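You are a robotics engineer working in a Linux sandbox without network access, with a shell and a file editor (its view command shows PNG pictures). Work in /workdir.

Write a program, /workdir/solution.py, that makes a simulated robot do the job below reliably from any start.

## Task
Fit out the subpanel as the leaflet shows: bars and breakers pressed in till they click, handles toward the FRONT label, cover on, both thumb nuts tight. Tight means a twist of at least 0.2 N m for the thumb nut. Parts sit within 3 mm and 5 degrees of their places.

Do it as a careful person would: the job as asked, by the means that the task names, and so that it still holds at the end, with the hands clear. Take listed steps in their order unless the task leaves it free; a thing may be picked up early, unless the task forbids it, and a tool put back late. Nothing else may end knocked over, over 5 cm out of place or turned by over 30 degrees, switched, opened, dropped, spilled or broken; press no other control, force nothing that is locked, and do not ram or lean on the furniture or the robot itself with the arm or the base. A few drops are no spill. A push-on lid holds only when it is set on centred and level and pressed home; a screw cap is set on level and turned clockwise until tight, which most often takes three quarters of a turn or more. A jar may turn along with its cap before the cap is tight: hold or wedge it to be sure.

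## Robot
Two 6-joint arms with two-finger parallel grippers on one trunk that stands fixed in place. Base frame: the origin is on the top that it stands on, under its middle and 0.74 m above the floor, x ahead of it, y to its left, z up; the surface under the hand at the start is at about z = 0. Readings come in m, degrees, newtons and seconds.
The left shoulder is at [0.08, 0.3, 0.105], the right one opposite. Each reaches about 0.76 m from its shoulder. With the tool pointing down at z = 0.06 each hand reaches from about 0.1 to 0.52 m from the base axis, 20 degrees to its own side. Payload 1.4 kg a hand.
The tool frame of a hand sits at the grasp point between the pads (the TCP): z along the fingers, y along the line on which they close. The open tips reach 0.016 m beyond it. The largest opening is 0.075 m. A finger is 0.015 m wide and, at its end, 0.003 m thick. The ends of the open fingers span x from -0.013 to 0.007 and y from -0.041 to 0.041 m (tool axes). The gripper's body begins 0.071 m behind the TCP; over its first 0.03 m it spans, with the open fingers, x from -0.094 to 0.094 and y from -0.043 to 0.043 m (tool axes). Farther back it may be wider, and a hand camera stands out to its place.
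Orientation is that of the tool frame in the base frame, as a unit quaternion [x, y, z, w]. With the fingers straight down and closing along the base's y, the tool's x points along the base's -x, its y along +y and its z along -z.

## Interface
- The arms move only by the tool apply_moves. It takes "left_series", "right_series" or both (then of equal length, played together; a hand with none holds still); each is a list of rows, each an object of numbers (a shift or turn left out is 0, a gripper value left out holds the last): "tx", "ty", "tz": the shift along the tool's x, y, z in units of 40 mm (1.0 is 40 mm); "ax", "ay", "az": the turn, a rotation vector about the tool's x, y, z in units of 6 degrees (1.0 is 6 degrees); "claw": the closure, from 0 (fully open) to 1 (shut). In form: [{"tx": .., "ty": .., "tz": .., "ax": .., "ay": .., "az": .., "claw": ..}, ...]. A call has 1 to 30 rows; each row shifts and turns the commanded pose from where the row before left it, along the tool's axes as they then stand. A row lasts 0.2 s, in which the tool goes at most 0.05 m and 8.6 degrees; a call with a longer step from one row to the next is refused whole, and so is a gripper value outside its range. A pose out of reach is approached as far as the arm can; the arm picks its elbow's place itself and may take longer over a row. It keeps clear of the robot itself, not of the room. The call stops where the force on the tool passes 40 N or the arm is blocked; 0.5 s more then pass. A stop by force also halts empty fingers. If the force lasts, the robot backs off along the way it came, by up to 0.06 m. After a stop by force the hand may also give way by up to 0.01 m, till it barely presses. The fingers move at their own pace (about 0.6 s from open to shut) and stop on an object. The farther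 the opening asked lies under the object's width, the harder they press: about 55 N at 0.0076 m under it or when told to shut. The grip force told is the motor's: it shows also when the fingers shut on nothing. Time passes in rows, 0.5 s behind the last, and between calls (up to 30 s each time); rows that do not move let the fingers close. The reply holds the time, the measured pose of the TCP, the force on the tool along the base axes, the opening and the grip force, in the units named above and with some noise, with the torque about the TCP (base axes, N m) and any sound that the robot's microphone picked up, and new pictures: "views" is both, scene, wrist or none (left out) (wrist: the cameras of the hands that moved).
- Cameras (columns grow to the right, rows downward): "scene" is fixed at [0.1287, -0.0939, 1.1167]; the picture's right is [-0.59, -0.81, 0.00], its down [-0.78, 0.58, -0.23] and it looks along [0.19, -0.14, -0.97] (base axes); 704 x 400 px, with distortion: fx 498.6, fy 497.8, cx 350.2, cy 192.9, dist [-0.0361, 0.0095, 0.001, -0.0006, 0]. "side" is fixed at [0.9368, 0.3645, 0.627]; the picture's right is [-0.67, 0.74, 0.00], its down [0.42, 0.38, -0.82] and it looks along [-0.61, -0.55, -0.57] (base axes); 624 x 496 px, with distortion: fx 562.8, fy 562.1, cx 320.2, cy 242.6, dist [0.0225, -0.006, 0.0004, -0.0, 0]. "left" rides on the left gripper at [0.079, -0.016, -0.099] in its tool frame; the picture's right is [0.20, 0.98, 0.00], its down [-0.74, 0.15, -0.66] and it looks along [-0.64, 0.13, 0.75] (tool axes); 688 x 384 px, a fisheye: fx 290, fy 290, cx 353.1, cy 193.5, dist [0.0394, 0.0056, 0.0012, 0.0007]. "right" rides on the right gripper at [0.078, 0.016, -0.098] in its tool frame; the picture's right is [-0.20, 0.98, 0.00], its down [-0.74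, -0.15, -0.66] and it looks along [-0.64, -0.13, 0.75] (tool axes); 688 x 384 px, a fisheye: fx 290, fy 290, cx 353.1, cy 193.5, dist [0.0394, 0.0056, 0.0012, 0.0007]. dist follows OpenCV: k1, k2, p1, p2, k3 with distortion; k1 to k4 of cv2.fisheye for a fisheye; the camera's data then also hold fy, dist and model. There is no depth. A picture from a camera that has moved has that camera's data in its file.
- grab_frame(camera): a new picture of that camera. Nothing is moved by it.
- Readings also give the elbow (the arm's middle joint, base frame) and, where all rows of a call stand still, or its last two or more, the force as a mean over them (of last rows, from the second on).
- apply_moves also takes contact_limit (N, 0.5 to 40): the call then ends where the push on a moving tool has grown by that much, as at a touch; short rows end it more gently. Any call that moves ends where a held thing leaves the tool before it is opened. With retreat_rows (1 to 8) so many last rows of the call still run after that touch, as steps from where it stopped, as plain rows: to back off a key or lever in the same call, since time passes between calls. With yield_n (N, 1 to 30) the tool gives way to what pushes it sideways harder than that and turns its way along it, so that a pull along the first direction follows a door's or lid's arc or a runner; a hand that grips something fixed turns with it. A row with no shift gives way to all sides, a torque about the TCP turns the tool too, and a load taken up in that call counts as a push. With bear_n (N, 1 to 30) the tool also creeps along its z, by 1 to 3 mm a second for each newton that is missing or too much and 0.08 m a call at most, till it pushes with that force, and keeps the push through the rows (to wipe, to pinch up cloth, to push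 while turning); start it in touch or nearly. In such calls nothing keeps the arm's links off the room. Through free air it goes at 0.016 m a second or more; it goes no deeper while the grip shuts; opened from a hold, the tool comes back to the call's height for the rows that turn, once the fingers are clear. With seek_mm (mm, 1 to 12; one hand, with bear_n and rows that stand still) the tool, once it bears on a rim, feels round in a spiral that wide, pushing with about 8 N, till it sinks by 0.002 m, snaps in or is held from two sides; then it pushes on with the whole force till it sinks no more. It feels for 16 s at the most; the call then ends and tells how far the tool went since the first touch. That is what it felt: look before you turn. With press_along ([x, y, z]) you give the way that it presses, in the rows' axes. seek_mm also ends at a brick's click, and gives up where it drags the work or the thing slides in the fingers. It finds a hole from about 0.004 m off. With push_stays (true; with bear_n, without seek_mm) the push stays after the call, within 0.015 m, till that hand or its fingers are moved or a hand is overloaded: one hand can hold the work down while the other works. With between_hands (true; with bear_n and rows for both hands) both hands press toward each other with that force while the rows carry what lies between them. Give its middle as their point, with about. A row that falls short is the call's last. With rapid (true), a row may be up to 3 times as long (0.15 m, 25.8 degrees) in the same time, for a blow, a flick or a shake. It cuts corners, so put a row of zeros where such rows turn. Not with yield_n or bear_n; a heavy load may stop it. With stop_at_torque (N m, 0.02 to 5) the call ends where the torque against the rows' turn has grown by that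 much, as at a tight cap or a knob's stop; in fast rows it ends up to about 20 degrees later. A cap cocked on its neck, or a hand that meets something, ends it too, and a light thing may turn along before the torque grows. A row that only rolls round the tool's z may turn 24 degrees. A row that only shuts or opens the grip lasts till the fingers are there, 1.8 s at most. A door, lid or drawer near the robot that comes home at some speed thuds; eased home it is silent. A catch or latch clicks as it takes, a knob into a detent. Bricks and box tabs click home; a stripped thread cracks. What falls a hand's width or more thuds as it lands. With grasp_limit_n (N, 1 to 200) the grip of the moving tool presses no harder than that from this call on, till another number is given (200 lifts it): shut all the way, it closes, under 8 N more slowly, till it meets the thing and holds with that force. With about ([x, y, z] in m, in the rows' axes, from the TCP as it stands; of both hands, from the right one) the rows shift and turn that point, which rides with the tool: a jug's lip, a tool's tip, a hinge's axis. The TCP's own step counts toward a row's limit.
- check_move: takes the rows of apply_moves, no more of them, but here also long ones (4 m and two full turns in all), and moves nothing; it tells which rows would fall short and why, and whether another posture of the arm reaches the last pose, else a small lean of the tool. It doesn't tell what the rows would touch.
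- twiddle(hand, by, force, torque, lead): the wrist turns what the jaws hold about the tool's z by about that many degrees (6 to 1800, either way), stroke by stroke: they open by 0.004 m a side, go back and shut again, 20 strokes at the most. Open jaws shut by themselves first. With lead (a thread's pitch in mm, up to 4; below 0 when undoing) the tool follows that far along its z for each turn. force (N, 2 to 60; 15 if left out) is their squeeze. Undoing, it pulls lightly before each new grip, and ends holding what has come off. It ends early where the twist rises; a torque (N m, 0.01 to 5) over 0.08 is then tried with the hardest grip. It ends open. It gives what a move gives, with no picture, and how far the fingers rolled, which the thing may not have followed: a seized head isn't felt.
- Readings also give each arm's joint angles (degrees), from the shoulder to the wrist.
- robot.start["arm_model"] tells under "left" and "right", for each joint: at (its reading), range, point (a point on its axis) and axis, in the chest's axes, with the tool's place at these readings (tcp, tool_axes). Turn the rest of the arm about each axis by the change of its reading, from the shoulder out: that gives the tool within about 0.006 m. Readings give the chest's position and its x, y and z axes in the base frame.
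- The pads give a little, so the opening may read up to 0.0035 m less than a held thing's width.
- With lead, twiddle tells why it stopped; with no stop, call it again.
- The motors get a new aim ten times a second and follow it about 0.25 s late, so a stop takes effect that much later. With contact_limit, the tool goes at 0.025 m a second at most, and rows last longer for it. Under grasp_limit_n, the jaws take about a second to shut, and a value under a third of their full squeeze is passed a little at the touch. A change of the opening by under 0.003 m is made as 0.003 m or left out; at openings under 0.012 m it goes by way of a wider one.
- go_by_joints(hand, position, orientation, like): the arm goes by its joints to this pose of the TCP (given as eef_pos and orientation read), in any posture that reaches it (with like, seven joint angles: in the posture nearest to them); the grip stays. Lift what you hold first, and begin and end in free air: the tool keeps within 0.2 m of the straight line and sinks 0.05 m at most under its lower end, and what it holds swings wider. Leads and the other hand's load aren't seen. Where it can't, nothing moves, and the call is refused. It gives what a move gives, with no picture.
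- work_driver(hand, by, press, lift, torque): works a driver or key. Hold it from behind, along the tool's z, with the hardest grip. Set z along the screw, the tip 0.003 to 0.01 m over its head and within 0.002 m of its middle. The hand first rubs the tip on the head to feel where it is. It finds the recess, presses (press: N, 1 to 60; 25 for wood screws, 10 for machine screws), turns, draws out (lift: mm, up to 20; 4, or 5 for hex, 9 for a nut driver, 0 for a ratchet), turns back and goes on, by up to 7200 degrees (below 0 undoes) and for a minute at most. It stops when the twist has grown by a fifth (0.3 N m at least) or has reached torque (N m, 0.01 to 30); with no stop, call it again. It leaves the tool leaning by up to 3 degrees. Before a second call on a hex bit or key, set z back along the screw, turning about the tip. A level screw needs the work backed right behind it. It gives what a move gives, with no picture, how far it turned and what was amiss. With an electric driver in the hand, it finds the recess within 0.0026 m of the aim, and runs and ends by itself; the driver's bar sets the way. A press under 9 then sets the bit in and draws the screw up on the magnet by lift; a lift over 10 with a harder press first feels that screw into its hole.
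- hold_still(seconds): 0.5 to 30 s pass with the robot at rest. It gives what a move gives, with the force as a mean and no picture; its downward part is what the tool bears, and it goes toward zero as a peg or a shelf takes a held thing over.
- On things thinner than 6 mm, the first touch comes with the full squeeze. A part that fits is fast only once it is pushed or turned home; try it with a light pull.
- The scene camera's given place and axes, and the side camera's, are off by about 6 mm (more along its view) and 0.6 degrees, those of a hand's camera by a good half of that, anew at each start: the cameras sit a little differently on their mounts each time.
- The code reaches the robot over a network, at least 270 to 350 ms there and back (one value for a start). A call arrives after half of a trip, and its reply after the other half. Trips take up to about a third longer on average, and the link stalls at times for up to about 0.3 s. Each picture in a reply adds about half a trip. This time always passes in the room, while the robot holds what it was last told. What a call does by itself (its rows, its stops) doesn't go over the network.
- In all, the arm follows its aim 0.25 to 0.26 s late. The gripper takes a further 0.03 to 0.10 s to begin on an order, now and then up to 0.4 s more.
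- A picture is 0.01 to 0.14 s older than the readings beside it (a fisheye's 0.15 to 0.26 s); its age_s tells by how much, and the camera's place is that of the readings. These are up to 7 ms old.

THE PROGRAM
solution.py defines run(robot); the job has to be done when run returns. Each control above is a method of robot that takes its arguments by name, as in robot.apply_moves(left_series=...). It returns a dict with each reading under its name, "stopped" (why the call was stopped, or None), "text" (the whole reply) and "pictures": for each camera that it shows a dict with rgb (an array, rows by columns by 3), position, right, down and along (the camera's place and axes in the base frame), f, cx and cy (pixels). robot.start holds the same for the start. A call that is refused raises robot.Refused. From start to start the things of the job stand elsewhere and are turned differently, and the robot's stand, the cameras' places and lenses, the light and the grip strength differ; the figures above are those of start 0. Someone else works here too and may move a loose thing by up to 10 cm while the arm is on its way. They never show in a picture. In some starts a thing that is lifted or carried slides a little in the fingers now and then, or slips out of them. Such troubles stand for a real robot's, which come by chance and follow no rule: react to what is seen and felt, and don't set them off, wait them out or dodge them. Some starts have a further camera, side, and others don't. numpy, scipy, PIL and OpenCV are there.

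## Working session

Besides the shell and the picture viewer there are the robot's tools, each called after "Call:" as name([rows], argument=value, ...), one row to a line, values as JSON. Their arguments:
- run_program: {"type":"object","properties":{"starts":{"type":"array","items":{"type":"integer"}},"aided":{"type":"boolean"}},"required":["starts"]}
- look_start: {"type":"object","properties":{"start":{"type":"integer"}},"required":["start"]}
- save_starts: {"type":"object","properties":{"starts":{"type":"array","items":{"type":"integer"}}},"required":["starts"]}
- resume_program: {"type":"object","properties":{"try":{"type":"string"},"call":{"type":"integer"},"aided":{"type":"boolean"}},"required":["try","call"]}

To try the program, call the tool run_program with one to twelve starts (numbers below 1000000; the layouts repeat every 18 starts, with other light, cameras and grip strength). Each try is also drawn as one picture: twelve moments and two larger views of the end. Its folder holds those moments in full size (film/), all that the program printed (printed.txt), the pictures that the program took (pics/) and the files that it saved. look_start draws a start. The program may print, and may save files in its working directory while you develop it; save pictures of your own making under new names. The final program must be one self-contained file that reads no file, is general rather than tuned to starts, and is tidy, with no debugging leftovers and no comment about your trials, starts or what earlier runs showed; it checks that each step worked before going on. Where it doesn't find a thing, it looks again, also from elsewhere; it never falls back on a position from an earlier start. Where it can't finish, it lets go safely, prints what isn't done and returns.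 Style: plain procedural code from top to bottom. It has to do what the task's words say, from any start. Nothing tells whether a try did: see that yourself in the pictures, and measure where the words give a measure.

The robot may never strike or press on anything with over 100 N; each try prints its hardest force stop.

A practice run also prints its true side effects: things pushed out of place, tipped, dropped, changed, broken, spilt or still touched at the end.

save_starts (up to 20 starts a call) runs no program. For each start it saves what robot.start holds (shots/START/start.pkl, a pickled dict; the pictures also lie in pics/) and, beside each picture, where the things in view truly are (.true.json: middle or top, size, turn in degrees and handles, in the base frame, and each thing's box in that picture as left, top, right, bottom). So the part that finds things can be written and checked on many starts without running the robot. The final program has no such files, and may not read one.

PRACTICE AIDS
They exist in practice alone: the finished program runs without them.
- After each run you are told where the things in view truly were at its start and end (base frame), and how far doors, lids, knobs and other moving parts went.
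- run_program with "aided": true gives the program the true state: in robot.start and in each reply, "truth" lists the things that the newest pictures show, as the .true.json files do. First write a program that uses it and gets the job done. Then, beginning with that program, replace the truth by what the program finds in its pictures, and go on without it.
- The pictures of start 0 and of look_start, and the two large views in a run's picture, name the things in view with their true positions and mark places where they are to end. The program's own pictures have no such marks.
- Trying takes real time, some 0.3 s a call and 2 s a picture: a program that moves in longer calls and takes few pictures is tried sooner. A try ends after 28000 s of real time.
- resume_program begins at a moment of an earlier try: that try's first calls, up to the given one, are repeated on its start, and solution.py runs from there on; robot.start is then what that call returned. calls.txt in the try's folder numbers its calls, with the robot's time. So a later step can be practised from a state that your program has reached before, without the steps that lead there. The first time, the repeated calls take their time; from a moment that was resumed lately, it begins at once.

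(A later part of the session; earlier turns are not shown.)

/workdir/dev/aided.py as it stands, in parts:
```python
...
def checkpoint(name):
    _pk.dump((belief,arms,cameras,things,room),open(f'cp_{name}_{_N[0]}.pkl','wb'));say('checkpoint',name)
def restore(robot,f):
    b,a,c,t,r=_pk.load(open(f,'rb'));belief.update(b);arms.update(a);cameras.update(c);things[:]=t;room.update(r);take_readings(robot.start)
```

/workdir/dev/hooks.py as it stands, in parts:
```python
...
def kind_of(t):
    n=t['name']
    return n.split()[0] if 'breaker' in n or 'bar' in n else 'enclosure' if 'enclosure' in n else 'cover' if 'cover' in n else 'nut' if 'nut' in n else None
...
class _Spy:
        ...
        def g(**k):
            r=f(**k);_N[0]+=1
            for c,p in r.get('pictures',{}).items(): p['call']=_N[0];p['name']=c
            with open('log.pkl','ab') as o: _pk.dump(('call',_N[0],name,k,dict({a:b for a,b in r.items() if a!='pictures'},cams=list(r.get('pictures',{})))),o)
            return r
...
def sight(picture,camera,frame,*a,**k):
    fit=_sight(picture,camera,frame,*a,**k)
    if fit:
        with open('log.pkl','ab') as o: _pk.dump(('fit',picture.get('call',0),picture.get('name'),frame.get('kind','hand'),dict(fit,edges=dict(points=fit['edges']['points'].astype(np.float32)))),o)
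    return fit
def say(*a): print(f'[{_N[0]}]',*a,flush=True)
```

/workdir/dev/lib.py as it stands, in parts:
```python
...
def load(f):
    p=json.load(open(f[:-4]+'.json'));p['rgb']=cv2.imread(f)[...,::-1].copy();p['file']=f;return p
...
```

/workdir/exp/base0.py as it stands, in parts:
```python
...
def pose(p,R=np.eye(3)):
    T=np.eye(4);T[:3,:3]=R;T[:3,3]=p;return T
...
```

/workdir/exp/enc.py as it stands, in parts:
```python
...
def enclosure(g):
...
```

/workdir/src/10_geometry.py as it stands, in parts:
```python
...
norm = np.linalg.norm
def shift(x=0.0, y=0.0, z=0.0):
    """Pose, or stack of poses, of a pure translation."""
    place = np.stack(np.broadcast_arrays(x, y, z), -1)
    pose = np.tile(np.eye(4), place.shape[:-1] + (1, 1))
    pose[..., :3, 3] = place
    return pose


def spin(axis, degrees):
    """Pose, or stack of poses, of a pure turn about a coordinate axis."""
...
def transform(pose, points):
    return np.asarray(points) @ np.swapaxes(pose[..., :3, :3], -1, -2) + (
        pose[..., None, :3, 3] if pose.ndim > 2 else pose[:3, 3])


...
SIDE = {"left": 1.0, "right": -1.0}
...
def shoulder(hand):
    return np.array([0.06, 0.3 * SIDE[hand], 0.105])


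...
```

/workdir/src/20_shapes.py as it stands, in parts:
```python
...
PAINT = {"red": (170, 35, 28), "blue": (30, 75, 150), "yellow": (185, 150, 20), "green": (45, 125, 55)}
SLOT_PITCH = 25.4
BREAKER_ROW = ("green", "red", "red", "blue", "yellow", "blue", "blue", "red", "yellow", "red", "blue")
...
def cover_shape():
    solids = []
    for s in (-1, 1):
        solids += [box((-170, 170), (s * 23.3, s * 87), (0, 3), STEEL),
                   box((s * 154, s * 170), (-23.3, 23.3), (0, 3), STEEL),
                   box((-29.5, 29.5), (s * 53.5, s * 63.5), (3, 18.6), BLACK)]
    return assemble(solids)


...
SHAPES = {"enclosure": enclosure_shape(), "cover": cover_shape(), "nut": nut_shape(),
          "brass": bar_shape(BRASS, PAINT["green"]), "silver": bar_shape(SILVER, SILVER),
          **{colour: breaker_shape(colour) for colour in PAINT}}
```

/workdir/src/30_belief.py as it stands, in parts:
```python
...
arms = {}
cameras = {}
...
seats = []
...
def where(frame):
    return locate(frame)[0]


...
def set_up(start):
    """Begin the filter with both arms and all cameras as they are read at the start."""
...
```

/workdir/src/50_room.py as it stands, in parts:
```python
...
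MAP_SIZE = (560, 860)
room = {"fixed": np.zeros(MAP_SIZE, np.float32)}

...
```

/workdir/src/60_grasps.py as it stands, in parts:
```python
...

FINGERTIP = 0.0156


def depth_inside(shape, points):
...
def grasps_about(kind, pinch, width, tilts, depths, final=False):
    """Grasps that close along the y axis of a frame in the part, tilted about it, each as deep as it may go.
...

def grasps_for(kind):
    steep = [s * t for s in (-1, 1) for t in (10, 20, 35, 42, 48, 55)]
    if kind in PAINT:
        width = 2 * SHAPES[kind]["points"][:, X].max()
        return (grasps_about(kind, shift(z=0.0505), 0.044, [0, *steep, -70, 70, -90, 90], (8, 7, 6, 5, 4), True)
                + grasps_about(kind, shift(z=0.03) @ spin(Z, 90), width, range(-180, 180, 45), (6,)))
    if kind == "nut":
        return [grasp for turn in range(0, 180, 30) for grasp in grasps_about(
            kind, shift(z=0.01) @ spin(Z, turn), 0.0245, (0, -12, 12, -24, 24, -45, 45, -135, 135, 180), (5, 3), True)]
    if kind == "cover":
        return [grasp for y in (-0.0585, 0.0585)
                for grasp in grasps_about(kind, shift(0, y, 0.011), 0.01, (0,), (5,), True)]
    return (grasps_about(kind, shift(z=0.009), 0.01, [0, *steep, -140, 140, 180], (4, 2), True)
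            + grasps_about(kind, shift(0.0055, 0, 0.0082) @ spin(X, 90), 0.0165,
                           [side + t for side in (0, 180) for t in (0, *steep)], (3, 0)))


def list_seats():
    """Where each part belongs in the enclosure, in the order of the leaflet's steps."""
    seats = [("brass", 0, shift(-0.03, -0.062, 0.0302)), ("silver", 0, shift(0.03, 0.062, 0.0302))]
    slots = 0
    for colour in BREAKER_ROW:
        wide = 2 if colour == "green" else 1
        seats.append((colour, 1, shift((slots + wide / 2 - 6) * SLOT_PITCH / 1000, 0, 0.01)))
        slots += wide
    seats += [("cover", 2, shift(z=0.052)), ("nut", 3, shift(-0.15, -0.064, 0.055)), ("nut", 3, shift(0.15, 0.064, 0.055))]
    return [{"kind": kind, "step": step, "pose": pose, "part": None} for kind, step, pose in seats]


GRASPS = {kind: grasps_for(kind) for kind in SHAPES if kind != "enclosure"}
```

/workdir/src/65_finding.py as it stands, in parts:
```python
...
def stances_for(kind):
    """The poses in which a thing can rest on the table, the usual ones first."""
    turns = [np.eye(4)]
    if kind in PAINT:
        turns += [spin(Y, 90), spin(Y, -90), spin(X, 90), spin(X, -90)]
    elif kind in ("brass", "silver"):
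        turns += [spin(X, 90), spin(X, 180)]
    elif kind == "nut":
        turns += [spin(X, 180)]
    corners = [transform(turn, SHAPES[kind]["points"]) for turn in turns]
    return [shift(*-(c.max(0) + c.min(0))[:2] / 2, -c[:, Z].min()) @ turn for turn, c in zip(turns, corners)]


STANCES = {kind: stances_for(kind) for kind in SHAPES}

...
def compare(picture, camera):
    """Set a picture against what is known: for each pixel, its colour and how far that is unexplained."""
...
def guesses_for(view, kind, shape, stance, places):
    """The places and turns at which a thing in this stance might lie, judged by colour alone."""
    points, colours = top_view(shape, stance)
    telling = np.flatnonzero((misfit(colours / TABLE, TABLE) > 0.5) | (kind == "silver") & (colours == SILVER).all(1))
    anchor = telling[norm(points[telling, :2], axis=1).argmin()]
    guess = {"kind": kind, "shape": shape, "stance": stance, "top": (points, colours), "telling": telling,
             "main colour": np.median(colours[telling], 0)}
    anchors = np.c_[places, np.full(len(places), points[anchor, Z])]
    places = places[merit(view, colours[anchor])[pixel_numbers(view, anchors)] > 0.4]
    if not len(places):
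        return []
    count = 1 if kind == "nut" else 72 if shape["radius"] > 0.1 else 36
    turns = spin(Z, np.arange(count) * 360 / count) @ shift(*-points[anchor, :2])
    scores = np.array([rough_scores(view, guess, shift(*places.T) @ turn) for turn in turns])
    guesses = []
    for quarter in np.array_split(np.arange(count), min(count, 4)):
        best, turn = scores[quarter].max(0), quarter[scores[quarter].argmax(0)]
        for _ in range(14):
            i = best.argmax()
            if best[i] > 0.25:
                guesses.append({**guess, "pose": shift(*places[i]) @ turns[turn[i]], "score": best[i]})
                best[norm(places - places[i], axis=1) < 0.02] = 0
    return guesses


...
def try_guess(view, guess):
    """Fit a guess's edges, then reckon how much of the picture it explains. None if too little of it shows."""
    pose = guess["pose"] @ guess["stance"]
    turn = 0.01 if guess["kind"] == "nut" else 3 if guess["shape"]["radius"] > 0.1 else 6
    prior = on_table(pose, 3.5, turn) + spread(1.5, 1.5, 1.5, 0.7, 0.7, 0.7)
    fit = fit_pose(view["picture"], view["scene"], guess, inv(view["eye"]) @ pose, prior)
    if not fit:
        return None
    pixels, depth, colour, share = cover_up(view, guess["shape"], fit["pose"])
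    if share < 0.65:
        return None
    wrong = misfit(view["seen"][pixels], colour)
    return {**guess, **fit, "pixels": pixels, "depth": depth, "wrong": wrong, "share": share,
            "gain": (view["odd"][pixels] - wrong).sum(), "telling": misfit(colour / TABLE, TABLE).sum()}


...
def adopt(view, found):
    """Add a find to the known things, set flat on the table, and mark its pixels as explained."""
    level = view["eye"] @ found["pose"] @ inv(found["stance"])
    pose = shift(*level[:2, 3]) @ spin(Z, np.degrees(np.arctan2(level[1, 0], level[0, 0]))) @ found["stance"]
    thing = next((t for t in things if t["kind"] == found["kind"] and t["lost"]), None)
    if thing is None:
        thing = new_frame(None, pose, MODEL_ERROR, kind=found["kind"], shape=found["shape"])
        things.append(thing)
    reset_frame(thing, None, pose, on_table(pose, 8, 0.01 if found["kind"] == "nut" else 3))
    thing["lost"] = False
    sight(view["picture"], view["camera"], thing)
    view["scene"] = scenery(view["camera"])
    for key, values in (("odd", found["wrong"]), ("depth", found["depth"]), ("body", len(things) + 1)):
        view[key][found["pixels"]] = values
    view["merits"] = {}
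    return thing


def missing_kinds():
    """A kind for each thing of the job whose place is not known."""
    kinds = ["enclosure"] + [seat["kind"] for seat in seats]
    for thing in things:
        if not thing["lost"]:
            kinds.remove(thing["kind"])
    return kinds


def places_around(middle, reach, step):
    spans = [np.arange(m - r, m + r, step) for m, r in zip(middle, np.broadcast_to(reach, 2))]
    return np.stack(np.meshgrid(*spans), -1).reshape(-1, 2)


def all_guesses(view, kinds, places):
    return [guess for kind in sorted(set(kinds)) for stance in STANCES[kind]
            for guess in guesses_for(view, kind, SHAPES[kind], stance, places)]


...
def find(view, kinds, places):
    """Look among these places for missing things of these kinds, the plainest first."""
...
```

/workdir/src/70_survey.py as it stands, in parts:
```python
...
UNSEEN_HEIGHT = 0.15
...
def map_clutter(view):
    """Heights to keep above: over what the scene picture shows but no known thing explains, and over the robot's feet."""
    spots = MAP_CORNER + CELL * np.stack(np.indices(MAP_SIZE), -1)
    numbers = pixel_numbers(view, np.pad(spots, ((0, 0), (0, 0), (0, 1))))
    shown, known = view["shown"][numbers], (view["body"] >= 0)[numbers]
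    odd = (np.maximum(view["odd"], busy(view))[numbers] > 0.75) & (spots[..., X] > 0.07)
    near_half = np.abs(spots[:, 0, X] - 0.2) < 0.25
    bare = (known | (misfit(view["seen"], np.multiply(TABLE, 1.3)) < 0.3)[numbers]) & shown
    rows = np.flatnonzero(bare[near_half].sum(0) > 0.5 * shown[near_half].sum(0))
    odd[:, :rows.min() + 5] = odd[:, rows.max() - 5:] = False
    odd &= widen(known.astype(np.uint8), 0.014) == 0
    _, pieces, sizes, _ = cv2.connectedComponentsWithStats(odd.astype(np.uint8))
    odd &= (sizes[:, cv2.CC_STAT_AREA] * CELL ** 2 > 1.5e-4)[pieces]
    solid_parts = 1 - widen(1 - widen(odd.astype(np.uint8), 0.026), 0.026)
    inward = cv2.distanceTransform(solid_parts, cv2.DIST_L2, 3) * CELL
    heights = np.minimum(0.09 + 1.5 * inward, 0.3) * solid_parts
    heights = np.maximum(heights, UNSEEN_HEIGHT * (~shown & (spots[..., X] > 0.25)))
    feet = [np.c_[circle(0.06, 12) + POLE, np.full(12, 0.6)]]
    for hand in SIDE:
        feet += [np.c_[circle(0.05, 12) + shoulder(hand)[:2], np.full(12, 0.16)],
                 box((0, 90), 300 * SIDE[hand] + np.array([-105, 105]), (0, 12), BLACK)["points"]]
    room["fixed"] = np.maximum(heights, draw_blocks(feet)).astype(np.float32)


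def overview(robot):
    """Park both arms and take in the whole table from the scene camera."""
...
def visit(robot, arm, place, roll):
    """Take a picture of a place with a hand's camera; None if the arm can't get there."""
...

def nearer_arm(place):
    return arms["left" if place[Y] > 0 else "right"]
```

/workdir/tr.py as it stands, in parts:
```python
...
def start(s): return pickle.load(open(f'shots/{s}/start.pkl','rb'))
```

```bash
cd /workdir; python - <<'E'
s=open('src/20_shapes.py').read()
s=s.replace("(s * 53.5, s * 63.5), (3, 18.6)","(s * 53, s * 64), (3, 18.6)")
open('src/20_shapes.py','w').write(s)

s=open('src/60_grasps.py').read()
a=s.index('def grasps_for');b=s.index('GRASPS = {')
s=s[:a]+'''def grasps_for(kind):
    steep = [s * t for s in (-1, 1) for t in (10, 20, 35, 42, 48, 55)]
    if kind in PAINT:
        width = 2 * SHAPES[kind]["points"][:, X].max()
        nose = grasps_about(kind, shift(z=0.0505), 0.044, [0, *steep, -70, 70, -90, 90], (8, 7, 6, 5, 4), True)
        for grasp in nose[:2]:  # off the middle, so that the fingers' flare clears the next breaker
            grasp["pose"] = grasp["pose"] @ shift(0.003)
        return nose + grasps_about(kind, shift(z=0.03) @ spin(Z, 90), width, range(-180, 180, 45), (6,))
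    if kind == "nut":
        return [grasp for turn in range(0, 180, 30) for grasp in grasps_about(
            kind, shift(z=0.01) @ spin(Z, turn), 0.025, (0, -12, 12, -24, 24, -45, 45, -135, 135, 180), (5, 3), True)]
    if kind == "cover":
        return [grasp for y in (-0.0585, 0.0585)
                for grasp in grasps_about(kind, shift(0, y, 0.011), 0.012, (0,), (5,), True)]
    return (grasps_about(kind, shift(z=0.009), 0.01, [0, *steep, -140, 140, 180], (4, 2), True)
            + grasps_about(kind, shift(0.0055, 0, 0.0082) @ spin(X, 90), 0.0165,
                           [side + t for side in (0, 180) for t in (0, *steep)], (3, 0)))


def list_seats():
    """Where each part belongs in the enclosure, in the order of the leaflet's steps."""
    places = [("brass", 0, shift(-0.03, -0.062, 0.0302)), ("silver", 0, shift(0.03, 0.062, 0.0302))]
    slots = 0
    for colour in BREAKER_ROW:
        wide = 2 if colour == "green" else 1
        places.append((colour, 1, shift((slots + wide / 2 - 6) * SLOT_PITCH / 1000, 0, 0.01)))
        slots += wide
    places += [("cover", 2, shift(z=0.052)), ("nut", 3, shift(-0.15, -0.064, 0.055)), ("nut", 3, shift(0.15, 0.064, 0.055))]
    return [{"kind": kind, "step": step, "pose": pose, "part": None, "done": False} for kind, step, pose in places]


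'''+s[b:]
s=s.replace("FINGERTIP = 0.0156\n",'FINGERTIP = 0.0156\nBARS = ("brass", "silver")\n')
open('src/60_grasps.py','w').write(s)

s=open('src/65_finding.py').read()
s=s.replace('''    elif kind in ("brass", "silver"):
        turns += [spin(X, 90), spin(X, 180)]
    elif kind == "nut":
        turns += [spin(X, 180)]
''','''    elif kind in BARS:
        turns += [spin(X, 90), spin(X, 180), spin(Y, 90), spin(Y, -90)]
    elif kind == "nut":
        turns += [spin(X, 180), spin(X, 90)]
''')
s=s.replace('''    kinds = ["enclosure"] + [seat["kind"] for seat in seats]
    for thing in things:
        if not thing["lost"]:
''','''    kinds = ["enclosure"] + [seat["kind"] for seat in seats if not seat["part"]]
    for thing in things:
        if not thing["lost"] and not thing["seated"]:
''')
s=s.replace('''kind=found["kind"], shape=found["shape"])''','''kind=found["kind"], shape=found["shape"], seated=False, failures={})''')
s=s.replace('''    count = 1 if kind == "nut" else''','''    count = 1 if is_round(kind, stance) else''')
s=s.replace('''    turn = 0.01 if guess["kind"] == "nut" else''','''    turn = 0.01 if is_round(guess["kind"], pose) else''')
s=s.replace('''0.01 if found["kind"] == "nut" else 3))
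    thing["lost"] = False
''','''0.01 if is_round(found["kind"], pose) else 3))
    thing["lost"] = False
    room["ground"].append(pose[:2, 3])
''')
s=s.replace('''STANCES = {kind''','''def is_round(kind, pose):
    """Whether a thing that rests so looks the same however it is turned on the table."""
    return kind == "nut" and abs(pose[Z, Z]) > 0.7


STANCES = {kind''')
open('src/65_finding.py','w').write(s)
s=open('src/50_room.py').read()
s=s.replace('room = {"fixed": np.zeros(MAP_SIZE, np.float32)}','room = {"fixed": np.zeros(MAP_SIZE, np.float32), "ground": []}')
open('src/50_room.py','w').write(s)
s=open('src/70_survey.py').read()
s=s.replace("np.full(12, 0.16)]","np.full(12, 0.36)]")
s+='''

def inspect(robot, place, roll):
    """Look for missing things around a place with a hand's camera."""
    for arm in sorted(arms.values(), key=lambda a: norm(place - shoulder(a["hand"])[:2])):
        picture = visit(robot, arm, place, roll)
        if picture:
            find(compare(picture, cameras[arm["hand"]]), missing_kinds(), places_around(place, 0.15, 0.004))
            return


def calibrate(robot):
    """Let each arm see the enclosure from three sides, which tells the filter how that arm errs."""
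    for hand, arm in arms.items():
        for along, roll in ((0.1, 0), (0.05, 60), (0.12, -60)):
            visit(robot, arm, transform(where(enclosure()), (-SIDE[hand] * along, 0, 0)), roll)


def survey(robot):
    """Find whatever is missing: follow the scene camera's leads with a hand's camera, then comb the table."""
    for attempt, roll in enumerate((0, 60, -60)):
        view = overview(robot)
        if not missing_kinds():
            return
        middle = np.array([0.3, -0.1])
        if enclosure():
            middle = where(enclosure())[:2, 3]
            if not room["calibrated"]:
                calibrate(robot)
                room["calibrated"] = True
        guesses = all_guesses(view, missing_kinds(), places_around((0.33, 0), (0.28, 0.7), 0.005))
        leads = [(g["pose"][:2, 3], g["kind"], g["score"]) for g in guesses]
        if attempt:
            leads += [(place, None, 0) for place in places_around(middle + (0.05, 0.06), (0.19, 0.42), 0.125)]
        visited = []
        for place, kind, _ in sorted(leads, key=lambda lead: 3 * max(norm(lead[0] - middle), 0.3) - lead[2]):
            known = [where(t)[:2, 3] for t in things if not t["lost"] and not t["seated"]]
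            fresh = all(norm(place - p) > 0.07 for p in visited) and all(norm(place - p) > 0.03 for p in known)
            if fresh and len(visited) < 12 + 10 * attempt and (kind in missing_kinds() if kind else missing_kinds()):
                inspect(robot, place, roll)
                visited.append(place)
    overview(robot)
'''
s=s.replace('''def nearer_arm(place):
    return arms["left" if place[Y] > 0 else "right"]
''','''def enclosure():
    return next((t for t in things if t["kind"] == "enclosure" and not t["lost"]), None)
''')
open('src/70_survey.py','w').write(s)
s=open('src/50_room.py').read()
s=s.replace('"ground": []}','"ground": [], "calibrated": False}')
open('src/50_room.py','w').write(s)
E
cat > dev/test8.py <<'E'
_adopt=adopt
def adopt(view,f):
    t=_adopt(view,f);i=[s is f['stance'] for s in STANCES[f['kind']]].index(True)
    say('found',f['kind'],i,(transform(where(t),t['shape']['middle'])[:2]*1000).round(),f"su {f['support']:.2f} sc {f['score']:.2f}");return t
def run(robot):
    robot=_Spy(robot);set_up(robot.start);seats[:]=list_seats();room['fixed']=np.full(MAP_SIZE,UNSEEN_HEIGHT,np.float32)
    for h in SIDE: sight(robot.start['pictures'][h],cameras[h],arms[h])
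    survey(robot);np.save('fixed.npy',room['fixed'].astype(np.float16));checkpoint('survey');say('missing',missing_kinds())
    T=[t for t in robot.start['truth'] if kind_of(t)]
    for t in things:
        c=transform(where(t),t['shape']['middle']);u=min(T,key=lambda u:norm(np.array(u['centre'][:2])-c[:2]));d=norm(np.array(u['centre'][:2])-c[:2])
        if kind_of(u)!=t['kind'] or d>.025 or (u['tilt']>45)!=(where(t)[2,2]<.7): say('ODD',t['kind'],c*1000,kind_of(u),u['tilt'],d)
    print('\n'*40)
E
python - <<'E'
s=open('/workdir/dev/aided.py').read()
s=s.replace("(belief,arms,cameras,things,room)","(belief,arms,cameras,things,room,seats,SHAPES)").replace("b,a,c,t,r=_pk.load(open(f,'rb'));","b,a,c,t,r,s,sh=_pk.load(open(f,'rb'));seats[:]=s;SHAPES['enclosure']=sh['enclosure'];")
open('/workdir/dev/aided.py','w').write(s)
E
python build.py hooks aided test8
```

```text
1448 lines
```

Call:
run_program(starts=[1,3,4,5], aided=true)

```text
start 1: the program ran to its end; ended at 263 s after 62 calls; force stops 0; side effects: none; picture: runs/017_start1/film.png
truly, at the start (base frame, m): subpanel enclosure middle [0.245, -0.34, 0.033], turned -90.0 degrees; panel cover middle [0.445, -0.34, 0.01], turned -90.0 degrees; brass ground bar middle [0.393, -0.106, 0.008], turned -69.0 degrees; silver neutral bar middle [0.416, -0.645, 0.008], turned -81.0 degrees; green double breaker middle [0.324, -0.575, 0.033], turned -80.0 degrees; red twenty amp breaker middle [0.216, -0.129, 0.033], turned -84.0 degrees; red twenty amp breaker middle [0.203, -0.545, 0.012], turned -100.0 degrees; blue fifteen amp breaker middle [0.139, -0.072, 0.033], turned -104.0 degrees; yellow twenty five amp breaker middle [0.314, -0.12, 0.012], turned -86.0 degrees; blue fifteen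 amp breaker middle [0.088, -0.611, 0.033], turned 91.0 degrees; blue fifteen amp breaker middle [0.16, 0.02, 0.033], turned -101.0 degrees; red twenty amp breaker middle [0.311, -0.07, 0.033], turned -94.0 degrees; yellow twenty five amp breaker middle [0.195, -0.654, 0.012], turned -120.0 degrees; red twenty amp breaker middle [0.28, 0.031, 0.033], turned -123.0 degrees; blue fifteen amp breaker middle [0.342, -0.655, 0.033], turned -60.0 degrees; thumb nut middle [0.461, -0.108, 0.008], turned -122.0 degrees
truly, at the end (base frame, m): subpanel enclosure middle [0.245, -0.34, 0.033], turned -90.0 degrees; panel cover middle [0.445, -0.34, 0.01], turned -90.0 degrees; brass ground bar middle [0.393, -0.106, 0.008], turned -69.0 degrees; silver neutral bar middle [0.416, -0.645, 0.008], turned -81.0 degrees; green double breaker middle [0.324, -0.575, 0.033], turned -80.0 degrees; red twenty amp breaker middle [0.216, -0.129, 0.033], turned -84.0 degrees; red twenty amp breaker middle [0.203, -0.545, 0.012], turned -100.0 degrees; blue fifteen amp breaker middle [0.139, -0.072, 0.033], turned -104.0 degrees; yellow twenty five amp breaker middle [0.314, -0.12, 0.012], turned -86.0 degrees; blue fifteen amp breaker middle [0.088, -0.611, 0.033], turned 91.0 degrees; blue fifteen amp breaker middle [0.16, 0.02, 0.033], turned -101.0 degrees; red twenty amp breaker middle [0.311, -0.07, 0.033], turned -94.0 degrees; yellow twenty five amp breaker middle [0.195, -0.654, 0.012], turned -120.0 degrees; red twenty amp breaker middle [0.28, 0.031, 0.033], turned -123.0 degrees; blue fifteen amp breaker middle [0.342, -0.655, 0.033], turned -60.0 degrees; thumb nut middle [0.461, -0.108, 0.008], turned -122.0 degrees
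[3] found enclosure 0 [ 237. -340.] su 0.60 sc 1.00
[3] found cover 0 [ 438. -341.] su 0.97 sc 1.02
[20] found nut 0 [ 454. -108.] su 0.91 sc 0.88
[20] found silver 2 [ 568. -252.] su 0.61 sc 0.58
[20] found brass 0 [ 385. -106.] su 0.85 sc 0.40
[22] found blue 0 [ 333. -657.] su 0.90 sc 0.74
[22] found green 0 [ 316. -575.] su 0.93 sc 0.34
[24] found red 0 [273.  33.] su 0.74 sc 0.57
[24] found yellow 2 [ 306. -119.] su 0.69 sc 0.75
[24] found red 0 [303. -68.] su 0.86 sc 0.44
[24] found blue 0 [152.  23.] su 0.78 sc 0.32
[26] found nut 0 [ 465. -596.] su 0.95 sc 0.93
[28] found yellow 2 [ 184. -655.] su 0.87 sc 0.89
[28] found blue 0 [  77. -612.] su 0.91 sc 0.27
[32] found blue 0 [131. -71.] su 0.88 sc 0.59
[32] found red 0 [ 208. -128.] su 0.79 sc 0.30
[60] found red 1 [ 192. -546.] su 0.75 sc 0.47
[62] checkpoint survey
[62] missing []
[62] ODD silver [ 584.37 -235.44    8.25] cover 0 0.17423601773444158
[62] ODD nut [ 463.22 -597.07    8.04] silver 0 0.06728187138575398

start 3: the program ran to its end; ended at 192 s after 41 calls; force stops 0; side effects: none; picture: runs/017_start3/film.png
truly, at the start (base frame, m): subpanel enclosure middle [0.259, -0.042, 0.033], turned -96.0 degrees; panel cover middle [0.469, -0.029, 0.01], turned -89.0 degrees; brass ground bar middle [0.482, 0.245, 0.008], turned -94.0 degrees; silver neutral bar middle [0.546, -0.267, 0.005], turned 103.0 degrees; green double breaker middle [0.373, -0.283, 0.033], turned -93.0 degrees; red twenty amp breaker middle [0.232, 0.175, 0.033], turned -93.0 degrees; red twenty amp breaker middle [0.241, -0.26, 0.033], turned -100.0 degrees; blue fifteen amp breaker middle [0.265, 0.23, 0.033], turned -98.0 degrees; yellow twenty five amp breaker middle [0.39, 0.176, 0.033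], turned -93.0 degrees; blue fifteen amp breaker middle [0.265, -0.305, 0.033], turned -90.0 degrees; blue fifteen amp breaker middle [0.273, 0.283, 0.033], turned -97.0 degrees; red twenty amp breaker middle [0.378, 0.229, 0.033], turned -85.0 degrees; yellow twenty five amp breaker middle [0.251, -0.37, 0.012], turned -1.0 degrees; red twenty amp breaker middle [0.408, 0.322, 0.033], turned -93.0 degrees; blue fifteen amp breaker middle [0.459, -0.389, 0.033], turned -104.0 degrees; thumb nut middle [0.546, 0.183, 0.008], turned -71.0 degrees
truly, at the end (base frame, m): subpanel enclosure middle [0.259, -0.042, 0.033], turned -96.0 degrees; panel cover middle [0.469, -0.029, 0.01], turned -89.0 degrees; brass ground bar middle [0.482, 0.245, 0.008], turned -94.0 degrees; silver neutral bar middle [0.546, -0.267, 0.005], turned 103.0 degrees; green double breaker middle [0.373, -0.283, 0.033], turned -93.0 degrees; red twenty amp breaker middle [0.232, 0.175, 0.033], turned -93.0 degrees; red twenty amp breaker middle [0.241, -0.26, 0.033], turned -100.0 degrees; blue fifteen amp breaker middle [0.265, 0.23, 0.033], turned -98.0 degrees; yellow twenty five amp breaker middle [0.39, 0.176, 0.033], turned -93.0 degrees; blue fifteen amp breaker middle [0.265, -0.305, 0.033], turned -90.0 degrees; blue fifteen amp breaker middle [0.273, 0.283, 0.033], turned -97.0 degrees; red twenty amp breaker middle [0.378, 0.229, 0.033], turned -85.0 degrees; yellow twenty five amp breaker middle [0.251, -0.37, 0.012], turned -1.0 degrees; red twenty amp breaker middle [0.408, 0.322, 0.033], turned -93.0 degrees; blue fifteen amp breaker middle [0.459, -0.389, 0.033], turned -104.0 degrees; thumb nut middle [0.546, 0.183, 0.008], turned -71.0 degrees
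[3] found enclosure 0 [255. -61.] su 0.62 sc 1.06
[3] found cover 0 [468. -46.] su 0.94 sc 0.99
[23] found green 0 [ 367. -290.] su 0.97 sc 0.89
[23] found nut 0 [ 435. -337.] su 0.87 sc 0.93
[23] found silver 0 [ 539. -276.] su 0.63 sc 0.62
[23] found blue 0 [ 452. -398.] su 0.90 sc 0.44
[26] found brass 0 [480. 239.] su 0.90 sc 0.90
[26] found red 0 [375. 223.] su 0.89 sc 0.41
[26] found yellow 0 [387. 171.] su 0.79 sc 0.38
[26] found red 0 [406. 317.] su 0.87 sc 0.26
[30] found blue 0 [ 258. -311.] su 0.79 sc 0.41
[30] found yellow 2 [ 244. -376.] su 0.69 sc 0.94
[34] found nut 0 [544. 176.] su 0.85 sc 0.86
[36] found red 0 [228. 170.] su 0.79 sc 0.72
[36] found blue 0 [262. 225.] su 0.80 sc 0.49
[36] found blue 0 [270. 278.] su 0.83 sc 0.58
[39] found red 0 [ 234. -266.] su 0.79 sc 0.54
[41] checkpoint survey
[41] missing []
[41] ODD nut [ 435.18 -337.64    8.07] blue 0 0.056614271792877625
[41] ODD silver [ 539.26 -276.19    8.12] silver 90 0.011395828775584338

start 4: the program ran to its end; ended at 200 s after 45 calls; force stops 0; side effects: none; picture: runs/017_start4/film.png
truly, at the start (base frame, m): subpanel enclosure middle [0.25, -0.283, 0.033], turned -88.0 degrees; panel cover middle [0.445, -0.29, 0.01], turned -90.0 degrees; brass ground bar middle [0.395, -0.038, 0.005], turned -62.0 degrees; silver neutral bar middle [0.513, -0.528, 0.008], turned -108.0 degrees; green double breaker middle [0.352, -0.536, 0.033], turned -97.0 degrees; red twenty amp breaker middle [0.214, -0.072, 0.033], turned -80.0 degrees; red twenty amp breaker middle [0.242, -0.493, 0.033], turned -83.0 degrees; blue fifteen amp breaker middle [0.12, -0.075, 0.033], turned -80.0 degrees; yellow twenty five amp breaker middle [0.317, -0.074, 0.033], turned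 -89.0 degrees; blue fifteen amp breaker middle [0.122, -0.559, 0.033], turned -97.0 degrees; blue fifteen amp breaker middle [0.173, -0.022, 0.033], turned -92.0 degrees; red twenty amp breaker middle [0.316, -0.027, 0.033], turned -82.0 degrees; yellow twenty five amp breaker middle [0.153, -0.635, 0.033], turned -87.0 degrees; red twenty amp breaker middle [0.272, 0.041, 0.033], turned -108.0 degrees; blue fifteen amp breaker middle [0.26, -0.622, 0.033], turned -83.0 degrees; thumb nut middle [0.454, 0.004, 0.008], turned -110.0 degrees
truly, at the end (base frame, m): subpanel enclosure middle [0.25, -0.283, 0.033], turned -88.0 degrees; panel cover middle [0.445, -0.29, 0.01], turned -90.0 degrees; brass ground bar middle [0.395, -0.038, 0.005], turned -62.0 degrees; silver neutral bar middle [0.513, -0.528, 0.008], turned -108.0 degrees; green double breaker middle [0.352, -0.536, 0.033], turned -97.0 degrees; red twenty amp breaker middle [0.214, -0.072, 0.033], turned -80.0 degrees; red twenty amp breaker middle [0.242, -0.493, 0.033], turned -83.0 degrees; blue fifteen amp breaker middle [0.12, -0.075, 0.033], turned -80.0 degrees; yellow twenty five amp breaker middle [0.317, -0.074, 0.033], turned -89.0 degrees; blue fifteen amp breaker middle [0.122, -0.559, 0.033], turned -97.0 degrees; blue fifteen amp breaker middle [0.173, -0.022, 0.033], turned -92.0 degrees; red twenty amp breaker middle [0.316, -0.027, 0.033], turned -82.0 degrees; yellow twenty five amp breaker middle [0.153, -0.635, 0.033], turned -87.0 degrees; red twenty amp breaker middle [0.272, 0.041, 0.033], turned -108.0 degrees; blue fifteen amp breaker middle [0.26, -0.622, 0.033], turned -83.0 degrees; thumb nut middle [0.454, 0.004, 0.008], turned -110.0 degrees
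[3] found enclosure 0 [ 250. -298.] su 0.57 sc 0.92
[3] found cover 0 [ 443. -305.] su 0.86 sc 1.02
[20] found nut 0 [454.  -2.] su 0.96 sc 0.92
[20] found yellow 0 [316. -79.] su 0.79 sc 0.49
[20] found red 0 [316. -32.] su 0.83 sc 0.55
[20] found red 0 [272.  36.] su 0.90 sc 0.64
[20] found brass 1 [394. -44.] su 0.91 sc 0.92
[24] found nut 0 [ 455. -581.] su 0.86 sc 0.98
[24] found green 0 [ 351. -542.] su 0.86 sc 0.75
[24] found silver 0 [ 512. -535.] su 0.79 sc 0.72
[26] found blue 0 [ 257. -629.] su 0.90 sc 0.33
[28] found yellow 0 [ 148. -640.] su 0.85 sc 0.28
[30] found red 0 [213. -77.] su 0.91 sc 0.58
[32] found blue 0 [119. -80.] su 0.76 sc 0.61
[32] found blue 0 [172. -26.] su 0.78 sc 0.40
[34] found red 0 [ 239. -499.] su 0.82 sc 0.39
[43] found blue 0 [ 118. -566.] su 0.84 sc 0.47
[45] checkpoint survey
[45] missing []
[45] ODD nut [ 454.15 -582.4     8.02] silver 0 0.08014033222932472

start 5: the program ran to its end; ended at 245 s after 52 calls; force stops 0; side effects: none; picture: runs/017_start5/film.png
truly, at the start (base frame, m): subpanel enclosure middle [0.28, -0.284, 0.033], turned -94.0 degrees; panel cover middle [0.495, -0.29, 0.01], turned -90.0 degrees; brass ground bar middle [0.484, 0.005, 0.008], turned -77.0 degrees; silver neutral bar middle [0.476, -0.558, 0.008], turned -73.0 degrees; green double breaker middle [0.401, -0.526, 0.025], turned -102.0 degrees; red twenty amp breaker middle [0.259, -0.074, 0.033], turned -90.0 degrees; red twenty amp breaker middle [0.161, -0.508, 0.033], turned -58.0 degrees; blue fifteen amp breaker middle [0.271, -0.022, 0.033], turned -85.0 degrees; yellow twenty five amp breaker middle [0.366, -0.083, 0.033], turned -90.0 degrees; blue fifteen amp breaker middle [0.274, -0.535, 0.033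], turned -104.0 degrees; blue fifteen amp breaker middle [0.166, -0.02, 0.033], turned -64.0 degrees; red twenty amp breaker middle [0.382, -0.036, 0.033], turned -86.0 degrees; yellow twenty five amp breaker middle [0.234, -0.603, 0.033], turned -95.0 degrees; red twenty amp breaker middle [0.351, 0.054, 0.033], turned -113.0 degrees; blue fifteen amp breaker middle [0.391, -0.615, 0.033], turned -88.0 degrees; thumb nut middle [0.436, 0.024, 0.008], turned 48.0 degrees
truly, at the end (base frame, m): subpanel enclosure middle [0.28, -0.284, 0.033], turned -94.0 degrees; panel cover middle [0.495, -0.29, 0.01], turned -90.0 degrees; brass ground bar middle [0.484, 0.005, 0.008], turned -77.0 degrees; silver neutral bar middle [0.476, -0.558, 0.008], turned -73.0 degrees; green double breaker middle [0.401, -0.526, 0.025], turned -102.0 degrees; red twenty amp breaker middle [0.259, -0.074, 0.033], turned -90.0 degrees; red twenty amp breaker middle [0.161, -0.508, 0.033], turned -58.0 degrees; blue fifteen amp breaker middle [0.271, -0.022, 0.033], turned -85.0 degrees; yellow twenty five amp breaker middle [0.366, -0.083, 0.033], turned -90.0 degrees; blue fifteen amp breaker middle [0.274, -0.535, 0.033], turned -104.0 degrees; blue fifteen amp breaker middle [0.166, -0.02, 0.033], turned -64.0 degrees; red twenty amp breaker middle [0.382, -0.036, 0.033], turned -86.0 degrees; yellow twenty five amp breaker middle [0.234, -0.603, 0.033], turned -95.0 degrees; red twenty amp breaker middle [0.351, 0.054, 0.033], turned -113.0 degrees; blue fifteen amp breaker middle [0.391, -0.615, 0.033], turned -88.0 degrees; thumb nut middle [0.436, 0.024, 0.008], turned 48.0 degrees
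[3] found enclosure 0 [ 289. -285.] su 0.68 sc 1.05
[3] found cover 0 [ 503. -291.] su 0.96 sc 1.20
[24] found blue 0 [ 392. -616.] su 0.80 sc 0.61
[24] found yellow 0 [ 235. -605.] su 0.79 sc 0.53
[24] found green 2 [ 403. -528.] su 0.70 sc 0.84
[24] found blue 0 [ 275. -537.] su 0.69 sc 0.49
[26] found nut 0 [437.  26.] su 0.76 sc 0.97
[26] found brass 0 [486.   7.] su 0.68 sc 0.95
[26] found red 0 [351.  57.] su 0.88 sc 0.56
[26] found blue 0 [270. -21.] su 0.82 sc 0.52
[26] found red 0 [382. -35.] su 0.75 sc 0.30
[28] found nut 0 [ 573. -524.] su 0.94 sc 0.98
[28] found silver 2 [ 647. -342.] su 0.56 sc 0.79
[34] found blue 0 [164. -19.] su 0.80 sc 0.62
[36] found red 0 [ 159. -509.] su 0.89 sc 0.78
[47] found yellow 0 [366. -82.] su 0.73 sc 0.51
[49] found red 0 [258. -73.] su 0.69 sc 0.45
[52] checkpoint survey
[52] missing []
[52] ODD nut [ 571.46 -523.91    8.  ] silver 0 0.10137009058228236
[52] ODD silver [ 647.2  -341.9     8.25] cover 0 0.16081015061034748
```

```bash
cd /workdir; ls; ls src dev exp; wc -l src/*.py
```

```text
build.py
crop.py
dev
exp
mont.py
pics
runs
shots
solution.py
src
start0
tr.py
v
dev:
aided.py
hooks.py
lg.py
lib.py
replay.py
test1.py
test2.py
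test3.py
test4.py
test5.py
test6.py
test7.py
test8.py
track.py

exp:
G.pkl
G3.pkl
GB.pkl
GF.pkl
arm1.py
arm2.py
arm3.py
base0.py
cal.pkl
cal2.pkl
cal3.pkl
cal3s.pkl
cams4.pkl
cams4b.pkl
col1.py
det0.py
det1.py
enc.py
fin1.py
fin2.py
fin3.py
geo1.py
geo2.py
geo3.py
geo4.py
geo5.py
geo6.py
geo7.py
geo8.py
geo9.py
id1.py
parts.py
sv1.py
sv2.py
vb.pkl
vis0.py

src:
10_geometry.py
20_shapes.py
30_belief.py
40_vision.py
50_room.py
55_motion.py
60_grasps.py
65_finding.py
70_survey.py
  152 src/10_geometry.py
  125 src/20_shapes.py
  176 src/30_belief.py
  247 src/40_vision.py
  128 src/50_room.py
  116 src/55_motion.py
   61 src/60_grasps.py
  247 src/65_finding.py
  125 src/70_survey.py
 1377 total
```

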